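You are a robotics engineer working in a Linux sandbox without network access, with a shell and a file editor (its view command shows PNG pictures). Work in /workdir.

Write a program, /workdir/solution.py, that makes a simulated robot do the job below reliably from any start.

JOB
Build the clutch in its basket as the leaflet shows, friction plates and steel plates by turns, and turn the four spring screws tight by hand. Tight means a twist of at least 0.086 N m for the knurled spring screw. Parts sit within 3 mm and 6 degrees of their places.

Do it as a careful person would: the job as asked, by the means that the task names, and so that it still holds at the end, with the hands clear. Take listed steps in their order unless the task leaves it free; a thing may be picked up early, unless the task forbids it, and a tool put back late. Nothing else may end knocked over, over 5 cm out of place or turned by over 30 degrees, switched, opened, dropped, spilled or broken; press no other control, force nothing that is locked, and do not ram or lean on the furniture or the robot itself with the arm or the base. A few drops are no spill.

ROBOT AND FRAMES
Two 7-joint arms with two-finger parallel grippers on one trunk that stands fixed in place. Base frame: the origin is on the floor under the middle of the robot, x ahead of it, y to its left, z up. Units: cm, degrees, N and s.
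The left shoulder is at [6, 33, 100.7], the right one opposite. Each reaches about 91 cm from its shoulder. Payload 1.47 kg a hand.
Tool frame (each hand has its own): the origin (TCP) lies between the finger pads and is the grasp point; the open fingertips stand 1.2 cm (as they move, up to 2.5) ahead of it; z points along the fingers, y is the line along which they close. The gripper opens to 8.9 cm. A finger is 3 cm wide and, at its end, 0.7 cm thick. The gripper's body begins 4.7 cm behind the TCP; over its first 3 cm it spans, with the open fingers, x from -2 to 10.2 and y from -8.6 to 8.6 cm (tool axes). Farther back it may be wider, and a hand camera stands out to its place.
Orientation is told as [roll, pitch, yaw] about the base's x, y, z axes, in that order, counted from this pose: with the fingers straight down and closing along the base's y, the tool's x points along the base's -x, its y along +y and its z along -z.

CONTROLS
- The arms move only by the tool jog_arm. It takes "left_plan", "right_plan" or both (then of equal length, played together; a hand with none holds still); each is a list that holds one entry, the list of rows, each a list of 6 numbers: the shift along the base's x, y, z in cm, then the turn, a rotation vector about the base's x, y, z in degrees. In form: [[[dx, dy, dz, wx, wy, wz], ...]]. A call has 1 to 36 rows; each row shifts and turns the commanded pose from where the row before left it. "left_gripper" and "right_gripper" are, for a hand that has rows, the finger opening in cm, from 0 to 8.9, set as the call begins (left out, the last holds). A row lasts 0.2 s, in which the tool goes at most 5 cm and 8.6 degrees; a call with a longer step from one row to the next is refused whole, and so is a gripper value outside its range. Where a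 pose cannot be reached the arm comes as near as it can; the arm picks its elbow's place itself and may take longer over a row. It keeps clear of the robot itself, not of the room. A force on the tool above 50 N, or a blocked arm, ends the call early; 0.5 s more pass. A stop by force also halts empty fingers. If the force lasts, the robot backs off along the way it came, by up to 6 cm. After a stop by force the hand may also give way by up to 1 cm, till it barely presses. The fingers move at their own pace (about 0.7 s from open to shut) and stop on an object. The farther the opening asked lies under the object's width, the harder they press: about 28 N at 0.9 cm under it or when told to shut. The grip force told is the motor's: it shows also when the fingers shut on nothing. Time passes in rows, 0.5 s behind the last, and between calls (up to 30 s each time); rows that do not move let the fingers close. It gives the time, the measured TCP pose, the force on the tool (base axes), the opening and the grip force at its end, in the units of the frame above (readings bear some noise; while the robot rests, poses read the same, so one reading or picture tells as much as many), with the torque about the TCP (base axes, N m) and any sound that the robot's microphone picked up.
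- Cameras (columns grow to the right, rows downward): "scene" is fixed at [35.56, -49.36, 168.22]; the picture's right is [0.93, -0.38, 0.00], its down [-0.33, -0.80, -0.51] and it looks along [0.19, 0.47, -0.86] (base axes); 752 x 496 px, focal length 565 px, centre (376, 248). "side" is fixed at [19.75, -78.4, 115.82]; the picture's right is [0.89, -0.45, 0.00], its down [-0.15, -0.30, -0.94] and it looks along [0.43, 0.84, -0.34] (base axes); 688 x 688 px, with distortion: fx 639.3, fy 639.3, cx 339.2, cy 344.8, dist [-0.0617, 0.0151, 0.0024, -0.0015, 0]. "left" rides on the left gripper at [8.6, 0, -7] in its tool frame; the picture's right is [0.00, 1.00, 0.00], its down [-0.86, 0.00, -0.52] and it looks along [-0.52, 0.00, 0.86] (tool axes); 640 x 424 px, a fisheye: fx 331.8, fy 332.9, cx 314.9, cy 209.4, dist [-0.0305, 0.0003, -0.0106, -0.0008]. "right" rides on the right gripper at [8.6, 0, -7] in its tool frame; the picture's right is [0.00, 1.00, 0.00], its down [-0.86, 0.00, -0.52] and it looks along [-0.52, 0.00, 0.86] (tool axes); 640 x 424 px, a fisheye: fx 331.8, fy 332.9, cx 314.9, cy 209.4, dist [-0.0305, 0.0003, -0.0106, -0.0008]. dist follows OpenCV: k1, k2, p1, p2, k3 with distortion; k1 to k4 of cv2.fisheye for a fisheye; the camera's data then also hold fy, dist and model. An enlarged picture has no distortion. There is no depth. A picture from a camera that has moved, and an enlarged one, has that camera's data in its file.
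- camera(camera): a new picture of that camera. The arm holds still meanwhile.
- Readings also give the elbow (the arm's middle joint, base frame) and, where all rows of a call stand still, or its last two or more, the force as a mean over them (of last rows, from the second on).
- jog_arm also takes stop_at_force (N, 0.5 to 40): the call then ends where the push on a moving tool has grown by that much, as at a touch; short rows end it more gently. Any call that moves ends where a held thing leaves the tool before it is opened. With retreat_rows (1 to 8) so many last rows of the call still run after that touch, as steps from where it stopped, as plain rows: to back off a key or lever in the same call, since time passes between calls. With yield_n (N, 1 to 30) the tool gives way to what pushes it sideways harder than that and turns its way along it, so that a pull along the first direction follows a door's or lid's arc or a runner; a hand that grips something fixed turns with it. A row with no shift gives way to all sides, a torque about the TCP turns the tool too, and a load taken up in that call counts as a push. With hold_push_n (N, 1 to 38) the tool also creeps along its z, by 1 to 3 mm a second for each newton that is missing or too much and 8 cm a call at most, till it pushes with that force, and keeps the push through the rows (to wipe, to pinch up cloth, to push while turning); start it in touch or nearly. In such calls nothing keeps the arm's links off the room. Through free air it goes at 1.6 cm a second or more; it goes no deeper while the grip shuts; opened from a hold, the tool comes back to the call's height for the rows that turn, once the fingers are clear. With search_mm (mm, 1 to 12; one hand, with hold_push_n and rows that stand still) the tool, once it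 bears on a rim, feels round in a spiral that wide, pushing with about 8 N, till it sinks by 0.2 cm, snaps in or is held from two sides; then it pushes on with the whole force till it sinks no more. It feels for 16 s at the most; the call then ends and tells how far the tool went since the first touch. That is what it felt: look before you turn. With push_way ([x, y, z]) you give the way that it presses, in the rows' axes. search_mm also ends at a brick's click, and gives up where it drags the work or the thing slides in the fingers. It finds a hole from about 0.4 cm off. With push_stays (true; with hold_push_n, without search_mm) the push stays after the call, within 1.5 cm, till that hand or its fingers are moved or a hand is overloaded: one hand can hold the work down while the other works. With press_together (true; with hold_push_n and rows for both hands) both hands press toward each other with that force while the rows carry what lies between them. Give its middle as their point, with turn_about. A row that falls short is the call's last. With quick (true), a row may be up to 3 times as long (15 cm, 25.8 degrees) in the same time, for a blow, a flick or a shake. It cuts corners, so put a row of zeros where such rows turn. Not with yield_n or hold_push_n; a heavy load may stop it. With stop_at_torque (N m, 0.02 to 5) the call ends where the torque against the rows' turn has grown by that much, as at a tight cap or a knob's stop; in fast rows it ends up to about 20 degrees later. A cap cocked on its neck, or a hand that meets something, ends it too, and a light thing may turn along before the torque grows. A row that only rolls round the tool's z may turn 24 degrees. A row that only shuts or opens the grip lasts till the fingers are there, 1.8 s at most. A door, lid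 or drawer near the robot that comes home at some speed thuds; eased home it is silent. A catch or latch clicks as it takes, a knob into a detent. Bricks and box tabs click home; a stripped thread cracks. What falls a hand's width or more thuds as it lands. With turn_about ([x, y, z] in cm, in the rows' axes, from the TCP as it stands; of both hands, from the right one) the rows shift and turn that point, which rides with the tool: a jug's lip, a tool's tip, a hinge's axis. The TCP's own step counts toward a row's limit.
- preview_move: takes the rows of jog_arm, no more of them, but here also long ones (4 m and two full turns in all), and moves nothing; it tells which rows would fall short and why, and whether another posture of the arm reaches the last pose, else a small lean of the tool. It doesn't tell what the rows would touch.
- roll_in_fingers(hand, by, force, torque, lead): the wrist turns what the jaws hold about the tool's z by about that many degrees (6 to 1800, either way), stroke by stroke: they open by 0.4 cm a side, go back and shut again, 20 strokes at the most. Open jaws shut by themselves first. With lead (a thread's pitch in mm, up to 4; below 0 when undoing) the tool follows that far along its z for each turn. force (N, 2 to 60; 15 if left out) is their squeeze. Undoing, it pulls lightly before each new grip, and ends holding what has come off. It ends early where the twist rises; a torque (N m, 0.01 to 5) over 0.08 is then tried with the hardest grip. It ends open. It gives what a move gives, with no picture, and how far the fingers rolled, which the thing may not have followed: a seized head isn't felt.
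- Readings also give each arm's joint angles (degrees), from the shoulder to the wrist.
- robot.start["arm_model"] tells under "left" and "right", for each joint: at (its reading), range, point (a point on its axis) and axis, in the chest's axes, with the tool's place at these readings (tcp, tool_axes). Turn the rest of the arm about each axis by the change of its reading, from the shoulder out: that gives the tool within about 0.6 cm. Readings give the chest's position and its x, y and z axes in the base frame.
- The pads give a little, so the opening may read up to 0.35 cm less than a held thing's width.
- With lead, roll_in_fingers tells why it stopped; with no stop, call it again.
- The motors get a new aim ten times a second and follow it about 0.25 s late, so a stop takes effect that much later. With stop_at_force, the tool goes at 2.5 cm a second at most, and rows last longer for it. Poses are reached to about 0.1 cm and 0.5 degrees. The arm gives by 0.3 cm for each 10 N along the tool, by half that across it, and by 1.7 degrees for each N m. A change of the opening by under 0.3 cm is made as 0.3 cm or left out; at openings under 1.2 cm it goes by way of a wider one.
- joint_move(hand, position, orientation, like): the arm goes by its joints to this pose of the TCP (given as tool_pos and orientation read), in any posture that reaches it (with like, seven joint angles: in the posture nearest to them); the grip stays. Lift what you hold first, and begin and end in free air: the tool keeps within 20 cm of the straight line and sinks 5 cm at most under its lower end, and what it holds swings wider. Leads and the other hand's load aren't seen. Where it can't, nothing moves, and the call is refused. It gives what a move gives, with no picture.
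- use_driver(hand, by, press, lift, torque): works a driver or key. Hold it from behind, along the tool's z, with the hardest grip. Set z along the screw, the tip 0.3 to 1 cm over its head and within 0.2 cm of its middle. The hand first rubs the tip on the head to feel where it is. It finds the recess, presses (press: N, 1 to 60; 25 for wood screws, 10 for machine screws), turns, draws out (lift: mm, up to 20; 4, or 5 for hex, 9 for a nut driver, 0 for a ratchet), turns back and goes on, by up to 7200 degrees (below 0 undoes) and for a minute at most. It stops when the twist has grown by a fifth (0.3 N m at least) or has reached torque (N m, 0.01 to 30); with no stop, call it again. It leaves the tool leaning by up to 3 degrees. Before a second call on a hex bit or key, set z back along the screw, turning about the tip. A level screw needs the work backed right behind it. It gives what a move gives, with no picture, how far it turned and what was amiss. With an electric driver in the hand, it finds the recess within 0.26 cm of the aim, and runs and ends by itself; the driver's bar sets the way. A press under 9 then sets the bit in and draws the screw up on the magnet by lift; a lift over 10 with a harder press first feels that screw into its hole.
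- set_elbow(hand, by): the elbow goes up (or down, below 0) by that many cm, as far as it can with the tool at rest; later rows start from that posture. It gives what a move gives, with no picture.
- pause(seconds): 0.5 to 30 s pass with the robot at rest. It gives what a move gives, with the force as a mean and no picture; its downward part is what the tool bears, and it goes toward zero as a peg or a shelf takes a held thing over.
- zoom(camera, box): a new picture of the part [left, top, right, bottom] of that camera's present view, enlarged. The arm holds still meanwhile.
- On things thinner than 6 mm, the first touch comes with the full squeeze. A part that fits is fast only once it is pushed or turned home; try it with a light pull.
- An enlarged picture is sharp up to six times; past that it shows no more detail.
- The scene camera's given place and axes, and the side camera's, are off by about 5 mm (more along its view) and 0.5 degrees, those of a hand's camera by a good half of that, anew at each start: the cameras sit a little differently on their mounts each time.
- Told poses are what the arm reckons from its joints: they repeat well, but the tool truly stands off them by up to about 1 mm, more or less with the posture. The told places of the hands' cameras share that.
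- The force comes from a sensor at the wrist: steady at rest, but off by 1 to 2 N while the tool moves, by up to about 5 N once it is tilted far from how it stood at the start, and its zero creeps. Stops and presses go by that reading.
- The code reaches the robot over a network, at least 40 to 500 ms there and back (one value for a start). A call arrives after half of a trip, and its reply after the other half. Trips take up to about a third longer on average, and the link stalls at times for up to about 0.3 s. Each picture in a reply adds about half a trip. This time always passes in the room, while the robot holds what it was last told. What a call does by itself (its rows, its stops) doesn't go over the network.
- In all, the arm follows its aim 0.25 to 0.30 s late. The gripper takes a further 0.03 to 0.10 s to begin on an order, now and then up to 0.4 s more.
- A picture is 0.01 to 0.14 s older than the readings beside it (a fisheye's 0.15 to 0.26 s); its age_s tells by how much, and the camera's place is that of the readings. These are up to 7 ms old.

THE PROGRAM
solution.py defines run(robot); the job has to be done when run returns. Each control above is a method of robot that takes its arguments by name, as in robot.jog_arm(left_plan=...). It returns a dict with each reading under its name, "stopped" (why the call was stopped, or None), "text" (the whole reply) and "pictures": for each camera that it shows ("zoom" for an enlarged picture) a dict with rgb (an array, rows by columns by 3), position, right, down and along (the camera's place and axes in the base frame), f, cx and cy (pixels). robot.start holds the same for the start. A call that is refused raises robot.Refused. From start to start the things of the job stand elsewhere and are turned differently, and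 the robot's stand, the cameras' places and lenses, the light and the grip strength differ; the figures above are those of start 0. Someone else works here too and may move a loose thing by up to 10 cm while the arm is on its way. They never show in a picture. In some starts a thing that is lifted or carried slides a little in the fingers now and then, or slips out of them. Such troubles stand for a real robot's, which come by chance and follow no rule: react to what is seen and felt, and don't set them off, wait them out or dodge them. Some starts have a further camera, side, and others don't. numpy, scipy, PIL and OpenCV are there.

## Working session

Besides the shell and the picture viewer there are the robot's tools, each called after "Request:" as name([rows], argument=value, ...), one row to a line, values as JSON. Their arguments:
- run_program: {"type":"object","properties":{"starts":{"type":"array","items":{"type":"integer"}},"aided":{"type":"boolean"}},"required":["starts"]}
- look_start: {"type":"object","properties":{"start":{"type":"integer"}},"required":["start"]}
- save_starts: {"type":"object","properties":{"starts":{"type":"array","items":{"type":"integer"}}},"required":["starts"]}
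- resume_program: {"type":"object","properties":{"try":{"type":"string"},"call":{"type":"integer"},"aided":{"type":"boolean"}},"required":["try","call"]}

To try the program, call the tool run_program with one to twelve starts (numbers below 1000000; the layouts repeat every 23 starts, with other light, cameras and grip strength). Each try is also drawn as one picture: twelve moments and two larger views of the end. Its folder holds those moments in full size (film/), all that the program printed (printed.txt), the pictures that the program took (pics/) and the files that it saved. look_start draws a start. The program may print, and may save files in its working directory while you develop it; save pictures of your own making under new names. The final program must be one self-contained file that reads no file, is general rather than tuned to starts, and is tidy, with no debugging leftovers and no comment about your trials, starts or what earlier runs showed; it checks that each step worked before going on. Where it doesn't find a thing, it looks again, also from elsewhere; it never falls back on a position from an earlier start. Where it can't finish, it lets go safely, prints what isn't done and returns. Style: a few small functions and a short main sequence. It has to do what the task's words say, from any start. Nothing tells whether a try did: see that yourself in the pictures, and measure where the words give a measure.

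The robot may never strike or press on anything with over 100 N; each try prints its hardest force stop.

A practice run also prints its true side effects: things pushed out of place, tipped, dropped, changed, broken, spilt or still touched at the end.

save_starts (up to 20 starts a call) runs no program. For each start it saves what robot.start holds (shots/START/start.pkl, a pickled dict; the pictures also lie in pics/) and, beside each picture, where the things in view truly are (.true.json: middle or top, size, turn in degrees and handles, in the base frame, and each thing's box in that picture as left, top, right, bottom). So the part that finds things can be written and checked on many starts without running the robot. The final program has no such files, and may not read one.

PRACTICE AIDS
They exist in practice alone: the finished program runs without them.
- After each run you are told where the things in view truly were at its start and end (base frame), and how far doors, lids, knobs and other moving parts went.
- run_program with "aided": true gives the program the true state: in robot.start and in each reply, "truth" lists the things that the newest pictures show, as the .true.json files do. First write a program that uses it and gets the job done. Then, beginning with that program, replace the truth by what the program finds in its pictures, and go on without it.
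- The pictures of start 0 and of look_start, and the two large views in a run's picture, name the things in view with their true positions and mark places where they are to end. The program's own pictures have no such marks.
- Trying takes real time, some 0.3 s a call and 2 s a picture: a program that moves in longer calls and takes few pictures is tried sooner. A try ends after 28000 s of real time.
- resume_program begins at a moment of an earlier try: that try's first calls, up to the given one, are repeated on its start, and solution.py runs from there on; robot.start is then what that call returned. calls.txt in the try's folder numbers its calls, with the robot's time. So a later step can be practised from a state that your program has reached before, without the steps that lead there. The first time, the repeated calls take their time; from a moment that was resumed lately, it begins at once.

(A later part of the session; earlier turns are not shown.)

```bash
cd /workdir && wc -l src/*.py && cat dev/build.sh
```

```text
   93 src/a_head.py
  130 src/b_hand.py
   68 src/c_view.py
   84 src/d_fit.py
  176 src/e_parts.py
   62 src/f_basket.py
  129 src/g_motion.py
   85 src/h_search.py
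  219 src/i_handle.py
   87 src/j_main.py
 1133 total
#!/bin/bash
# build.sh [extra dev files]: concatenates src (+ hooks) into solution.py
cd /workdir; cat src/*.py "$@" > solution.py; python -m py_compile solution.py && wc -l solution.py
```

```bash
cd /workdir && cat src/a_head.py src/b_hand.py src/c_view.py src/d_fit.py
```

```text
"""Builds the clutch: five plates, the pressure plate, four springs and four hand-tight screws.

Lengths are in cm, angles in degrees, poses are 4 x 4 matrices in the base frame.
"""
import itertools
from collections import namedtuple
from functools import cached_property, lru_cache

import cv2
import numpy as np
from scipy import ndimage
from scipy.optimize import least_squares
from scipy.spatial.transform import Rotation

X, Y, Z = np.eye(3)


class Trouble(Exception):
    """A step did not work."""


# ---------------------------------------------------------------- geometry

def unit(v):
    return v / np.linalg.norm(v, axis=-1, keepdims=True)


def heading(angle):
    """Level unit vector(s) at an angle from the base's x."""
    a = np.radians(angle)
    return np.stack([np.cos(a), np.sin(a), 0 * a], -1)


def bearing(v):
    return np.degrees(np.arctan2(v[1], v[0]))


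def wrap(angle, period=360):
    return (angle + period / 2) % period - period / 2


def angle_between(a, b):
    return np.degrees(np.arccos(np.clip(a @ b, -1, 1)))


def pose(shift=(0, 0, 0), turn=(0, 0, 0)):
    """The pose made of a shift and a rotation vector."""
    T = np.eye(4)
    T[:3, :3] = cv2.Rodrigues(np.radians(np.array(turn, float)))[0]
    T[:3, 3] = shift
    return T


def frame(origin, z, x=X):
    """The pose at origin with this z axis, and its x axis as near to x as can be."""
    if abs(unit(z) @ unit(x)) > 0.9999:
        x = np.roll(x, 1)
    y = unit(np.cross(z, x))
    T = pose(origin)
    T[:3, :3] = np.c_[np.cross(y, unit(z)), y, unit(z)]
    return T


def apply(T, points):
    return points @ T[:3, :3].T + T[:3, 3]


def inverse(T):
    return np.linalg.inv(T)


def step_between(A, B):
    """Shift and rotation vector, in the base's axes, that lead from pose A to pose B."""
    turn = Rotation.from_matrix(B[:3, :3] @ A[:3, :3].T).as_rotvec(degrees=True)
    return np.r_[B[:3, 3] - A[:3, 3], turn]


def distance(A, B):
    return np.linalg.norm(A[:3, 3] - B[:3, 3])


def tilt(T):
    return angle_between(T[:3, 2], Z)


def raised(T, height):
    return pose(Z * height) @ T


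def lattice(xs, ys, zs):
    return np.array(list(itertools.product(xs, ys, zs)), float)


# ---------------------------------------------------------------- the hands

FINGERS_DOWN = pose(turn=(0, 180, 0))
FINGER = 0.7


def fingertip(opening):
    """How far the fingertips stand ahead of the TCP."""
    return np.sqrt(5.47 ** 2 - (opening / 2 - 0.9) ** 2) - 2.95


def pad_outline(opening):
    """Points round the edge of one finger's pad, on both of its faces."""
    edge = [(1.1, 0), (1.38, 0.12), (1.5, 0.4), (0.55, 0), (0, 0)]
    edge += [(1.5, back) for back in (0.9, 1.4, 2, 2.6, 3.3, 4)]
    return np.array([(sign * x, opening / 2 + out, fingertip(opening) - back)
                     for x, back in edge for sign in (1, -1) for out in (0, FINGER / 2, FINGER)])


@lru_cache
def hand_points(opening):
    """Points on the outside of the whole gripper, in the tool frame."""
    half, tip = opening / 2, fingertip(opening)
    side = np.vstack([
        pad_outline(opening),
        lattice((-0.6, 0, 0.6), [half + 1.35], tip - np.array([0.8, 1.5, 2.5, 3.5])),
        lattice((-1.4, 1.4), [half + 0.3, half + 1.8], [tip - 4.4]),
        lattice((-0.8, 0.8), [5.1 + 0.42 * opening], [-3.9]),
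        lattice((-2.3, 0, 2.3), (0, 1.7, 3.4, 5), [-4.5]),
        lattice((-3.2, 3.2), (0, 2.5, 5), (-8, -12)),
        lattice((-4.4, 0, 4.4), (0, 5.5), (-16, -20, -25)),
        lattice([-6.4], (0, 2.1), (-7.4, -9.5, -11.8)),
        lattice((7, 9, 11), (0, 1.7), (-6.3, -10))])
    return np.vstack([side, side * [1, -1, 1]])


class Hand:
    """One arm with its gripper and its camera."""

    def __init__(self, robot, side, bench):
        self.robot, self.side, self.bench = robot, side, bench
        self.arm = {key: np.array(value) for key, value in robot.start["arm_model"][side].items()}
        self.chest = np.array(robot.start["chest position"])
        self.shoulder = self.chest + self.arm["point"][0]
        self.read(robot.start)
        picture = robot.start["pictures"][side]
        self.camera = inverse(self.pose) @ frame(picture["position"], np.array(picture["along"]), np.array(picture["right"]))
        colours = picture["rgb"].reshape(-1, 3).astype(float)
        self.table_colour = np.median(colours[colours[:, 2] > 1.2 * colours[:, 0] + 8], axis=0)
        self.first_view = View(picture, self)
        self.basket = raised(self.pose, -35)

    def read(self, reply):
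        told = Rotation.from_euler("xyz", reply[self.side + "_orientation"], degrees=True)
        self.pose = pose(reply[self.side + "_tool_pos"], told.as_rotvec(degrees=True)) @ FINGERS_DOWN
        self.joints = np.array(reply[self.side + "_joint angles"])
        self.opening = reply[self.side + "_opening"]
        self.force = np.array(reply[self.side + "_contact_force"])
        return reply

    def chain(self, joints):
        """The tool's pose, the joints' axes and points on them, at these joint angles."""
        T, axes, points = pose(self.chest), [], []
        for axis, point, angle in zip(self.arm["axis"], self.arm["point"], joints - self.arm["at"]):
            axes.append(T[:3, :3] @ axis)
            points.append(apply(T, point))
            T = T @ pose(point, axis * angle) @ pose(-point)
        tool = frame(self.arm["tcp"], self.arm["tool_axes"][2], self.arm["tool_axes"][0])
        return T @ tool, np.array(axes), np.array(points)

    def stretch(self, T):
        """Distance from the shoulder to the wrist with the tool at T."""
        flange = T[:3, 3] - 24.7 * T[:3, 2] - self.shoulder
        along = flange @ T[:3, 2]
        return np.hypot(along, np.sqrt(flange @ flange - along ** 2) - 7.6)

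    def solve(self, T):
        """Elbow-up joint angles for pose T, well within their ranges, or None."""
        if not 24 < self.stretch(T) < 63.8:
            return None
        sense = self.arm["axis"][0][2]
        joints = np.array([sense * bearing(T[:3, 3] - self.shoulder), 30, 0, 80, 0, 50, 0])
        left = inverse(self.chain(joints)[0]) @ T
        joints[6] = sense * bearing([left[0, 0] + left[1, 1], left[1, 0] - left[0, 1]])
        for _ in range(30):
            tool, axes, points = self.chain(joints)
            miss = step_between(tool, T) / np.repeat([30, 57.3], 3)
            if np.linalg.norm(miss) < 2e-3:
                joints = wrap(joints)
                return joints if abs(joints[6]) < 160 and abs(joints[4]) < 130 and joints[5] > -70 else None
            J = np.c_[np.cross(axes, tool[:3, 3] - points) / 30, axes].T * [1, 1, 0, 1, 1, 1, 1]
            change = np.degrees(np.linalg.solve(J.T @ J + 1e-3 * np.eye(7), J.T @ miss))
            joints += change / max(1, abs(change).max() / 20)
            joints[3] = max(joints[3], 28)
        return None

    def jog(self, rows, opening=None, **options):
        """Plays rows; tells whether they ran to their end."""
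        if opening is not None:
            options[self.side + "_gripper"] = float(np.clip(opening, 0, 8.9))
        for first in range(0, len(rows), 36):
            options[self.side + "_plan"] = [np.array(rows[first:first + 36], float).tolist()]
            if self.read(self.robot.jog_arm(**options))["stopped"]:
                return False
        return True

    def follow(self, path, opening=None, pace=3.0, **options):
        """Goes through poses on straight lines, at pace cm a row, and eases into the last."""
        rows = []
        for A, B in zip([self.pose] + path, path):
            step = step_between(A, B)
            count = int(max(np.linalg.norm(step[:3]) / pace, np.linalg.norm(step[3:]) / 8.4)) + 1
            rows += [step / count] * count
        return self.jog(rows[:-1] + [rows[-1] * part for part in (0.7, 0.3, 0, 0, 0)], opening, **options)

    def set_fingers(self, opening):
        self.jog([np.zeros(6)], opening)

    def look(self, point=None, radius=None):
        """A whole picture, or an enlarged one of what lies within radius of point."""
        if point is None:
            return View(self.robot.camera(camera=self.side)["pictures"][self.side], self)
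        ball = point + radius * unit(lattice(*[(-1, 0.01, 1)] * 3))
        rim = self.first_view.pixels(apply(inverse(self.pose @ self.camera), ball))
        size = self.first_view.rgb.shape[1::-1]
        low = np.clip(rim.min(0), 0, np.subtract(size, 40))
        box = np.r_[low, np.clip(rim.max(0), low + 40, size)].astype(int).tolist()
        return View(self.robot.zoom(camera=self.side, box=box)["pictures"]["zoom"], self)


# ---------------------------------------------------------------- pictures

class View:
    """A picture of a hand's camera, with its projection and the materials that it shows."""

    def __init__(self, picture, hand):
        self.picture, self.hand, self.rgb = picture, hand, picture["rgb"]
        self.tool, self.opening = hand.pose, hand.opening

    @property
    def pose(self):
        return self.tool @ self.hand.camera

    def pixels(self, seen):
        """Pixel coordinates of points given in the camera's frame."""
        p = self.picture
        off_axis = np.hypot(seen[..., :1], seen[..., 1:2]) + 1e-9
        if p.get("model") == "fisheye":
            angle = np.minimum(np.arctan2(off_axis, seen[..., 2:]), 1.3)
            scale = angle * np.polyval([*p["dist"][::-1], 1], angle ** 2) / off_axis
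        else:
            scale = 1 / np.maximum(seen[..., 2:], 0.1)
        return seen[..., :2] * scale * [p["f"], p.get("fy", p["f"])] + [p["cx"] - 0.5, p["cy"] - 0.5]

    def project(self, points):
        return self.pixels(apply(inverse(self.pose), points))

    def sample(self, image, points, outside=0):
        """The values that an image of this view has at a 2D array of points."""
        where = self.project(points).astype(np.float32)
        return cv2.remap(np.asarray(image, np.float32), where, None, cv2.INTER_LINEAR, borderValue=[outside] * 3)

    def relative(self, floor):
        """How much warmer, yellower and brighter than the table each pixel is, on a log scale."""
        light = cv2.GaussianBlur(self.rgb.astype(np.float32), (0, 0), 1)
        r, g, b = np.log((light + floor) / (self.hand.table_colour + floor)).transpose(2, 0, 1)
        return r - g, g - b, g

    @cached_property
    def tones(self):
        return np.dstack(self.relative(20)).astype(np.float32) * np.float32([1, 1, 0.4])

    def fingers(self):
        """A mask of the hand's own fingers."""
        mask = np.zeros(self.rgb.shape[:2], np.uint8)
        for sign in (1, -1):
            pad = np.vstack([pad_outline(self.opening) + shift for shift in lattice((-0.2, 0.2), (-0.2, 0.7), [0.2])])
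            corners = self.project(apply(self.tool, pad * [1, sign, 1])).astype(np.int32)
            cv2.fillConvexPoly(mask, cv2.convexHull(corners), 1)
        return mask > 0

    @cached_property
    def shows(self):
        """A mask for each material, told apart by how its colour differs from the table's."""
        warm, yellow, g = self.relative(4)
        b = g - yellow
        bluish = (warm + yellow < 0.24) & (b > -1.3)
        span = int(3.2 * self.picture["f"] / max(self.pose[2, 3] - self.hand.basket[2, 3], 12))
        nearby = ndimage.grey_closing(np.where(bluish, b, -9), size=span)
        dark = b < np.where(nearby > -9, nearby, -0.1) - 0.42
        gold = (yellow > 0.8) & (yellow > warm + 0.3)
        wood = (warm + yellow > 0.72) & (warm < 0.58) & ~gold
        lining = (warm > 0.58) & (warm < 1.05) & (yellow > 0.4) & ~gold
        steel = (abs(warm + yellow - 0.46) < 0.22) & (g > -0.3)
        return {"table": bluish & ~(dark & (warm + yellow > 0.17)), "dark": dark & (warm + yellow < 0.7) & ~self.fingers(),
                "gold": gold, "red": warm > 1.05, "lining": lining, "steel": steel, "flat": wood | lining | steel}


# ---------------------------------------------------------------- fitting models to pictures
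# An outline has a row for each of its points: the point and the edge's direction there.
# A stiffness holds a fit back along and about the fitted thing's own x, y and z.

LOOSE = np.repeat([0.003, 0.0002], 3)
UPRIGHT = np.array([0.003, 0.003, 0.01, 0.05, 0.05, 0.0002])
LYING = np.array([0.03, 0.003, 0.003, 0.0002, 0.01, 0.05])
RESTING = np.repeat([0.05, 0.005], 3)
PINCHED = np.array([0.01, 0.01, 0.01, 0.002, 0.0004, 0.0004])


def arc(radius, angles, centre=(0, 0, 0)):
    angles = np.array(angles, float)
    return np.c_[centre + radius * heading(angles), heading(angles + 90)]


def segment(a, b, count):
    return np.c_[np.linspace(a, b, count), np.tile(unit(np.subtract(b, a)), (count, 1))]


def around(count, *pieces, first=0):
    """Outline pieces, repeated evenly round the z axis."""
    rows = np.vstack(pieces).reshape(-1, 3)
    return np.vstack([apply(pose(turn=Z * (first + 360 * k / count)), rows) for k in range(count)]).reshape(-1, 6)


def solid_outline(cylinders, eye):
    """What shows of a stack of cylinders (bottom, top, radius) from a point: rims and flanks."""
    rows = []
    for low, high, radius in cylinders:
        rows += [arc(radius, np.arange(0, 360, 12 / radius), Z * height) for height in (low, high)]
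        flank = np.degrees(np.arccos(min(1, radius / np.hypot(*eye[:2]))))
        for side in radius * heading(bearing(eye) + np.array([flank, -flank])):
            rows.append(segment(side + Z * low, side + Z * high, int((high - low) / 0.14) + 2)[1:-1])
    rows = np.vstack(rows)
    rays = rows[:, None, :3] + unit(eye - rows[:, None, :3]) * np.arange(0.06, 3, 0.06)[:, None]
    out, up = np.hypot(rays[..., 0], rays[..., 1]), rays[..., 2]
    hidden = [((out < radius - 0.02) & (up > low + 0.01) & (up < high - 0.01)).any(1) for low, high, radius in cylinders]
    return rows[~np.any(hidden, axis=0)]


def find_edges(view, outline, T, reach):
    """Looks across an outline at pose T for the best edge within reach.

    Gives the outline's points that have one and, in the camera's frame, the normals of the
    planes through the camera and those edges.
    """
    seen = inverse(view.pose) @ T
    points, along = apply(seen, outline[:, :3]), outline[:, 3:] @ seen[:3, :3].T
    across, steps = unit(np.cross(along, points)), np.linspace(-reach, reach, 41)
    where = view.pixels(points[:, None] + steps[:, None] * across[:, None]).astype(np.float32)
    profile = cv2.remap(view.tones, where, None, cv2.INTER_LINEAR, borderMode=cv2.BORDER_REPLICATE)
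    blur = max(1.5, 30 * seen[2, 3] / view.picture["f"] / reach)
    contrast = np.linalg.norm(ndimage.gaussian_filter1d(profile, blur, axis=1, order=1, mode="nearest"), axis=2) * blur
    best = (contrast * (1 - 0.5 * (steps / reach) ** 2)).argmax(1)
    found = (contrast.max(1) > 0.016) & (abs(where[:, 20] / view.rgb.shape[1::-1] - 0.5) < 0.49).all(1)
    return outline[found, :3], unit(np.cross(along, points + steps[best, None] * across))[found]


def edge_misses(T, views, edges):
    return np.concatenate([(apply(inverse(view.pose) @ T, points) * normals).sum(1)
                           for view, (points, normals) in zip(views, edges)])


def fit(shape, views, T, reaches, stiffness=LOOSE):
    """Lays a shape on the pictures' edges, from pose T on; gives its pose and the share of its outline that fits.

    The shape gives its outline as seen from a point.
    """
    start, step = T, np.zeros(6)
    for reach in reaches:
        outlines = [shape(apply(inverse(T), view.pose[:3, 3])) for view in views]
        edges = [find_edges(view, outline, T, reach) for view, outline in zip(views, outlines)]
        step = least_squares(lambda s: np.r_[edge_misses(start @ pose(s[:3], s[3:]), views, edges), np.tile(s * stiffness, 20)],
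                             step, loss="cauchy", f_scale=reach / 5, x_scale=np.repeat([1, 15], 3), max_nfev=6).x
        T = start @ pose(step[:3], step[3:])
    return T, np.sum(abs(edge_misses(T, views, edges)) < reach / 2.7) / sum(map(len, outlines))


def best_fit(shape, views, starts, reaches):
    """The best of the fits from several starts, each a pose and a stiffness."""
    return max((fit(shape, views, T, reaches, stiffness) for T, stiffness in starts), key=lambda found: found[1])
```

```bash
cd /workdir && cat src/e_parts.py src/f_basket.py src/g_motion.py
```

```text
# ---------------------------------------------------------------- the clutch and its parts
# The basket's frame stands on the table under its middle. A plate's frame lies in its top
# face, a spring's in its middle, a screw's under its flange; z is their axis, upward when built in.

ALL_ROUND = np.arange(0, 360, 20)
POSTS = 2.7 * heading(np.array([45, 135, 315, 225]))
POST_TOP = 7.4
SCREW_LOOSE, SCREW_TIGHT = 8.45, 7.85
LEAFLET_HALF = 21
BASE_OUTLINE = around(4, segment([8.5, -8, 0.7], [8.5, 8, 0.7], 25))
HUB_OUTLINE = np.vstack([
    around(4, arc(0.316, ALL_ROUND, [2.7, 0, POST_TOP]), arc(0.55, ALL_ROUND, [2.7, 0, POST_TOP]), first=45),
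    arc(3.54, np.arange(0, 360, 6), Z * 4.75), arc(1.31, ALL_ROUND, Z * 3.73)])

Grip = namedtuple("Grip", "cost pose width")
ROUGH = 4


def pinches(lean, level, width, aside=0, back=0, cost=0, about=np.eye(4)):
    """The two grips, camera to either side, across a part's axis, with the tool leaning from it toward the part's x.

    The axis passes between the pads at this level, aside of their middle and back from their end.
    """
    tool = about @ pose(Z * level, Y * lean) @ FINGERS_DOWN @ pose([-aside, 0, back - fingertip(width)])
    return [Grip(cost, tool @ pose(turn=Z * roll), width) for roll in (0, 180)]


def end_pinches(leans, level, width, turn=0):
    """Grips from a part's top end; a leaning pad is set aside, so that its low corner stays near that level."""
    return [grip for lean in leans for grip in pinches(
        lean, level + 0.5 * np.tan(np.radians(lean)), width, -0.65 * np.sign(lean), 0, lean / 20, pose(turn=Z * turn))]


def rough_pinches(level, width, turn):
    """Grips that only serve to move a lying part, turned so about the upright: with any part of the pads, at any lean."""
    about = pose(Z * level, Y * 90) @ pose(turn=Z * turn)
    return [grip for lean, aside, back in lattice((-42, -28, -14, 0, 14, 28, 42), (-1, 0, 1), (0.15, 0.45)) for grip in pinches(
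        lean, 0, width, aside, back, ROUGH + abs(lean) / 30 + abs(aside) / 2 + 3 * (0.45 - back), about)]


class Part:
    """A kind of part. It looks the same after a turn by its period."""

    @cached_property
    def symmetries(self):
        return [pose(turn=Z * turn) for turn in range(0, 360, self.period)]


class Plate(Part):
    """A flat part with a band of its material to be spotted by."""
    radius, spread, drop = 6.1, 11, 2.2
    hull, face = arc(6.1, ALL_ROUND, -Z * 0.8)[:, :3], arc(4.9, range(0, 360, 7))[:, :3]

    def shape(self, eye):
        return self.outline

    def lying(self, point, course):
        return pose(point + Z * self.thickness, Z * course)

    def guesses(self, point, ground):
        return [(pose(point, Z * yaw), LOOSE) for yaw in np.arange(0, self.period, 7.5)]

    def landings(self):
        """Poses, told from its seat, in which it may come to rest there: home, caught all round or on one side."""
        caught = [pose(Z * up, Z * self.period * turn) for up in (0.9, 1.8) for turn in (-0.25, 0, 0.25, 0.5)]
        return [np.eye(4)] + caught + [pose(Z * 0.6, 7 * heading(way)) for way in range(0, 360, 45)]

    def lies_in(self, T):
        """Whether pose T, told from a seat, is that seat."""
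        return np.hypot(*T[:2, 3]) < 0.3 and abs(T[2, 3]) < 0.25 and tilt(T) < 2.5


class Ring(Plate):
    """A plate that is held from inside, by spreading the fingers."""
    approach, hold, release = -1.0, 0.4, -0.4
    band, covers = (4.45, 5.35), (3.75, 6.3)

    def grips(self, height):
        depth = min(height - 0.05, self.thickness + 0.25)
        return [grip for lean in (0, 7, 13) for turn, width in self.holds for grip in pinches(
            lean, -depth - lean / 100, width, cost=lean / 7, about=pose(turn=Z * turn))]


class FrictionPlate(Ring):
    name, material, side, period, thickness = "friction plate", "lining", "left", 45, 0.3
    holds = [(turn, 6.72) for turn in range(0, 45, 5)]
    outline = around(
        8, arc(4.33, np.arange(0, 45, 9)), arc(5.45, (12, 19, 26, 33)), segment([6.04, -0.4, 0], [6.04, 0.4, 0], 2),
        segment([5.6, 0.59, 0], [5.9, 0.59, 0], 3), segment([5.6, -0.59, 0], [5.9, -0.59, 0], 3))


class SteelPlate(Ring):
    name, material, side, period, thickness = "steel plate", "steel", "right", 30, 0.13
    holds = [(0, 6.56), (15, 6.5)]
    outline = around(
        12, arc(5.45, (0, 7.5, 15, 22.5)), arc(4.34, (10, 15, 20)), segment([3.99, -0.15, 0], [3.99, 0.15, 0], 2),
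        segment([4.08, 0.3, 0], [4.24, 0.3, 0], 2), segment([4.08, -0.3, 0], [4.24, -0.3, 0], 2))


class PressurePlate(Plate):
    name, material, side, period, thickness = "pressure plate", "red", "left", 90, 0.75
    approach, hold, release = 1.4, -1.0, 0.35
    band, covers = (4.3, 5.35), (0, 6)
    outline = around(4, arc(5.44, np.arange(0, 90, 5)), arc(0.6, ALL_ROUND, [2.7, 0, 0.05]),
                     arc(0.9, (0, 18, 36, 54, 72), Z * 1.3), first=45)

    def grips(self, height):
        return end_pinches((0, 12, 22), 0.45, 2.2, 45)


class SmallPart(Part):
    """A round part that may stand or lie."""
    radius, spread, drop, period = 1.7, 22, 0.6, 10
    approach, hold, release = 1.0, -1.0, 0.8
    side, band, covers = "right", (0, 0.9), (0, 1)
    hull = lattice((-1, 1), (-1, 1), (-1.5, 1.1))

    def shape(self, eye):
        return solid_outline(self.cylinders, eye)

    def landings(self):
        leaning = [pose(self.foot, 13 * heading(way)) @ pose(-self.foot) for way in range(0, 360, 60)]
        return [pose(Z * up) for up in (0, -0.6, 0.6)] + leaning

    def lying(self, point, course):
        """The pose in which it lies on the ground at this point; its x is up."""
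        return frame(point + Z * self.lying_height, heading(course) - Z * self.lying_slope, Z)


class Spring(SmallPart):
    name, material = "spring", "dark"
    cylinders = [(-1.05, 1.05, 0.88), (1.04, 1.05, 0.68)]
    face, foot = np.vstack([arc(0.78, ALL_ROUND, Z * height)[:, :3] for height in (-0.8, 1)]), -Z
    lying_height, lying_slope = 0.88, 0
    symmetries = [pose(turn=X * flip) @ pose(turn=Z * turn) for flip in (0, 180) for turn in range(0, 360, 10)]

    def guesses(self, point, ground):
        return ([(pose(middle), UPRIGHT) for middle in (ground + Z * 1.1, point)]
                + [(self.lying(ground, course), LYING) for course in range(-90, 90, 20)])

    def grips(self, height):
        return (end_pinches((0, 12, 22, 35), 0.25, 1.75) + pinches(90, 0.2, 1.75, -1.5, 0.55, 1)
                + rough_pinches(0, 1.75, 0) + rough_pinches(0, 2.2, 90))

    def lies_in(self, T):
        return np.hypot(*T[:2, 3]) < 0.4 and abs(T[2, 3]) < 0.8 and abs(T[2, 2]) > 0.95


class Screw(SmallPart):
    name, material = "screw", "gold"
    cylinders = [(-1.5, 0, 0.27), (0, 0.175, 0.975), (0.175, 1.15, 0.85), (1.14, 1.15, 0.31)]
    lying_height, lying_slope = 0.97, 0.14
    face, foot = np.vstack([arc(0.7, ALL_ROUND, Z * height)[:, :3] for height in (0.3, 0.7)]), -Z * 1.55

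    def guesses(self, point, ground):
        return ([(pose(point - Z * down), UPRIGHT) for down in (0.3, 0.7, 1.1)]
                + [(frame(ground + Z * 1.15, -Z), UPRIGHT)]
                + [(self.lying(ground - 0.5 * heading(course), course), LYING) for course in range(0, 360, 15)])

    def grips(self, height):
        """By the head, clear of the flange, which would cock it; or roughly, by the flange, the ends or the shank."""
        grips = end_pinches((0, 12, 22, 35, 45), 0.35, 1.68) + pinches(90, 0.42, 1.68, -1.5, 0.45, 1)
        for lean in (98, 115, 130):
            grips += pinches(lean, 0.35 + 0.53 * np.tan(np.radians(lean - 90)), 1.68, -1.5, 0.7, lean / 40)
        for lean in (98, 115, 130, 145):
            grips += pinches(lean, -0.65, 0.56, 1.0, 0.2, ROUGH + 1)
        return grips + rough_pinches(0.2, 1.9, 0) + rough_pinches(-0.2, 2.7, 90)

    def lies_in(self, T):
        tip = apply(T, self.foot) - self.foot
        return np.hypot(*tip[:2]) < 0.35 and tip[2] < 0.3 and tilt(T) < 25


FRICTION, STEEL, PRESSURE, SPRING, SCREW = FrictionPlate(), SteelPlate(), PressurePlate(), Spring(), Screw()


# ---------------------------------------------------------------- finding the basket

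def level_grid(centre, half, step):
    """A square of points about centre, as a 2D array."""
    ticks = np.arange(-half, half + step / 2, step)
    return lattice(ticks, ticks, [0]).reshape(len(ticks), len(ticks), 3) + centre


def share(image, window):
    """For each place, the mean of an image over a window about it."""
    return cv2.filter2D(image, -1, window / np.float32(window.sum()), borderType=cv2.BORDER_CONSTANT)


def spot_basket(views):
    """The likeliest pose of the basket's square base: not table, with table round it."""
    best, window = (0, None), level_grid(0, 10.4, 0.4)
    for height in np.arange(66, 84.0, 1.5):
        grid = level_grid([58, 5, height + 0.8], 48, 0.4)
        bare = [view.sample(view.shows["table"], grid) for view in views]
        for yaw in range(-45, 45, 5):
            size = abs(apply(pose(turn=-Z * yaw), window)).max(-1)
            score = sum(share(each, abs(size - 9.2) < 0.7) - share(each, abs(size - 7.6) < 0.7) for each in bare)
            if score.max() > best[0]:
                best = score.max(), pose(grid.reshape(-1, 3)[score.argmax()] - Z * 0.8, Z * yaw)
    return best[1] if best[0] > 0.4 * len(views) else None


def spot_leaflet(views, basket):
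    """The middle of the leaflet's foot, in the basket's frame: a strip where the table ends."""
    grid = level_grid(X * 20, 33, 0.3)
    bare = np.max([view.sample(view.shows["table"], apply(basket, grid)) for view in views], axis=0)
    x, y, _ = level_grid(0, 24, 0.3).transpose(2, 0, 1)
    foot = (abs(x - 0.7) < 0.8) & (abs(y) < LEAFLET_HALF)
    score = share(bare, (abs(x) < 1.5) & ~foot) - share(bare, foot)
    return grid.reshape(-1, 3)[np.argmax(score * (abs(grid - X * 20).max(-1) < 10))]


def calibrate(hand, views, guess):
    """Finds the basket, and how the hand's camera truly sits, from pictures of the basket from several sides."""
    starts = [(guess @ pose(shift), UPRIGHT) for shift in lattice((-1, 1), (-1, 1), (-2, 0, 2))]
    guess = best_fit(lambda eye: BASE_OUTLINE, views, starts, (2, 1.5, 1, 0.7, 0.5))[0]
    told, good, edges = hand.camera, [], []
    for view in views:
        base = fit(lambda eye: BASE_OUTLINE, [view], guess, (1, 0.7, 0.5), UPRIGHT)[0]
        starts = [(base @ pose(shift), UPRIGHT) for shift in lattice((-0.2, 0, 0.2), (-0.2, 0, 0.2), [0])]
        T, quality = best_fit(lambda eye: HUB_OUTLINE, [view], starts, (0.2, 0.12, 0.08))
        if quality > 0.55:
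            good.append(view)
            edges.append(find_edges(view, HUB_OUTLINE, T, 0.08))
    if len(good) < 3:
        return False

    def residuals(x):
        hand.camera, hand.basket = told @ pose(x[:3], x[3:6]), frame(guess[:3, 3] + x[6:9], Z, heading(x[9]))
        return np.r_[edge_misses(hand.basket, good, edges), np.tile(x[:6] * 0.04, 200)]

    x = np.r_[np.zeros(9), bearing(guess[:3, 0])]
    for scale in (0.4, 0.04):
        x = least_squares(residuals, x, loss="cauchy", f_scale=scale).x
    return np.mean(abs(residuals(x)[:-1200]) < 0.06) > 0.6


# ---------------------------------------------------------------- moving about the bench

CLUTTER = 3.6
HOVER = 4.5
LINK = 7.5
NO_LOAD = np.zeros((0, 3))
DETOURS = sorted(lattice((0, -15, 15), (0, -3, -7, -12, -20, -30), (0, 20, 40)), key=np.linalg.norm)


class Bench:
    """What stands fixed on the table, in the basket's frame: the basket with its parts, the leaflet, the wall."""

    def __init__(self):
        self.hands, self.failed, self.built = [], [], []
        self.leaflet, self.pillars = X * 14, np.array([[0, 0, 5.8, 4.8]])
        self.add(5.8 * heading(np.arange(0, 360, 12)), 0.45, 5.45)
        self.add(POSTS, 0.55, POST_TOP)
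        self.add(lattice((-7.3, 7.3), (-7.3, 7.3), [0]), 0.8, 1.4)

    def add(self, places, radius, top):
        self.pillars = np.vstack([self.pillars, [[x, y, radius, top] for x, y, _ in places]])

    def floor(self, points, margin):
        """How high things reach under these points, or within their margins."""
        x, y, radius, top = self.pillars.T[:, :, None]
        pillars = (top * (np.hypot(points[:, 0] - x, points[:, 1] - y) < radius + margin)).max(0)
        base = 0.8 * (abs(points[:, :2]).max(1) < 8.5 + margin)
        behind, beside, _ = (points - self.leaflet).T
        leaflet = np.clip(1.4 * (behind + margin + 0.5), 0, 28) * (abs(beside) < LEAFLET_HALF + margin + 0.3)
        return np.max([pillars, base, leaflet, 99 * (behind + margin > 18.5)], axis=0)


def gap(hand, T, opening, clutter=0, load=NO_LOAD):
    """How much room there is under the gripper and its load with the tool at T."""
    points = hand_points(round(opening, 1))
    margin = np.r_[np.maximum(0.1, 0.05 * (-points[:, 2])), np.full(len(load), 0.8)]
    points = apply(inverse(hand.basket) @ T, np.vstack([points, load]))
    if np.min(points[:, 2] - margin) < clutter:
        return np.min(points[:, 2] - margin) - clutter
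    return np.min(points[:, 2] - margin - np.maximum(hand.bench.floor(points, margin), clutter))


def arm_gap(hand, joint_points):
    """How much room there is round the forearm: to the bench, and to the other arm where that is parked."""
    forearm = np.linspace(joint_points[3], joint_points[5], 5)
    points = apply(inverse(hand.basket), forearm)
    across = (forearm * [1, -1, 1] - hand.shoulder) @ heading(-65 * np.sign(hand.shoulder[1]))
    return min(np.min(points[:, 2] - np.maximum(hand.bench.floor(points, LINK), CLUTTER)), across.min() - LINK) - LINK


def strain(hand, T, opening, clutter=0):
    """How awkward pose T is for the arm; infinite where it is out of reach or would touch something."""
    stretch = hand.stretch(T)
    joints = hand.solve(T) if stretch < 64 and gap(hand, T, opening, clutter) >= 0 else None
    if joints is None or arm_gap(hand, hand.chain(joints)[2]) < 0:
        return np.inf
    return (joints[6] / 150) ** 2 + (joints[4] / 120) ** 2 + max(0, stretch - 58) / 5


def route(hand, goal, opening, load):
    """Tool poses on a way to these joint angles, joint by joint, with the least detour that keeps clear."""
    best, change = (np.inf, None), goal - hand.joints
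    for turn, lift, fold in DETOURS:
        detour = np.array([turn, lift, 0, fold, 0, 0, 0])
        count = int(max(abs(change[3:]).max() / 6.5, np.max(abs(change[:3]) + 4 * abs(detour[:3])) / 3)) + 3
        way = [hand.chain(hand.joints + change * s + detour * min(1, 4 * s, 4 - 4 * s)) for s in np.linspace(0, 1, count)[1:-1]]
        gaps = [min(gap(hand, T, opening, CLUTTER, load), arm_gap(hand, points), 0) for T, _, points in way]
        cost = np.linalg.norm(detour) / 20 - sum(gaps)
        best = min(best, (cost, [T for T, _, _ in way], min(gaps)), key=lambda option: option[0])
        if best[0] <= np.linalg.norm(detour) / 20:
            break
    if best[2] < -3:
        raise Trouble("the arm finds no clear way")
    return best[1]


def swing(hand, T, opening=None, load=NO_LOAD):
    """Takes the tool to pose T through free air."""
    goal = hand.solve(T)
    if goal is None:
        raise Trouble("a pose is out of reach")
    if not hand.follow(route(hand, goal, max(hand.opening, opening or 0), load) + [T], opening, pace=4.8):
        raise Trouble("the arm was stopped on its way")
    if abs(hand.joints[2]) > 20:
        hand.read(hand.robot.set_elbow(hand=hand.side, by=15))
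    if abs(step_between(hand.pose, T) / np.repeat([0.3, 1], 3)).max() > 1:
        hand.follow([T])
    if distance(hand.pose, T) > 1:
        raise Trouble("the arm fell short")


def park(hand):
    outward = heading(25 * np.sign(hand.shoulder[1]))
    T = frame(hand.shoulder + 40 * outward, -Z, outward)
    if distance(hand.pose, T) > 3:
        swing(hand, T)


def travel(hand, T, opening=None, load=NO_LOAD):
    """Gets the other arm out of the way, then goes to pose T."""
    for other in hand.bench.hands:
        if other is not hand:
            park(other)
    swing(hand, T, opening, load)


def look_from(hand, point, away, out, across=0, twist=0):
    """Points the open hand at a point from this far away, leaning out and across about so; tells whether it could."""
    about = pose(point, Z * bearing(point - hand.shoulder)) @ pose(turn=X * across)
    changes = lattice((0, 10, -10, 20, -20, 30, -35), (0, 35, -35, 70, -70, 105, -105), [0])
    for more_out, turn, _ in sorted(changes, key=lambda change: abs(change[0]) + abs(change[1]) / 6):
        T = about @ pose(turn=Z * turn) @ pose(turn=-Y * (out + more_out)) @ frame(Z * away, -Z, heading(twist))
        if strain(hand, T, 8.9, CLUTTER + 1) < np.inf:
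            travel(hand, T, 8.9)
            return True
    return False


def lower(hand, T, force=5):
    """Goes to pose T, slowly at the end, and stops at a touch; gives how far it is still off."""
    path = [raised(T, height) for height in np.r_[np.arange(hand.pose[2, 3] - T[2, 3] - 0.5, 1.5, -0.5), np.arange(1.4, -0.1, -0.2)]]
    hand.follow([each for each in path if each[2, 3] < hand.pose[2, 3]] or [T], stop_at_force=force)
    return distance(hand.pose, T)


def rise(hand, height=HOVER):
    return hand.follow([raised(hand.pose, 1), raised(hand.pose, height)], pace=0.8)
```

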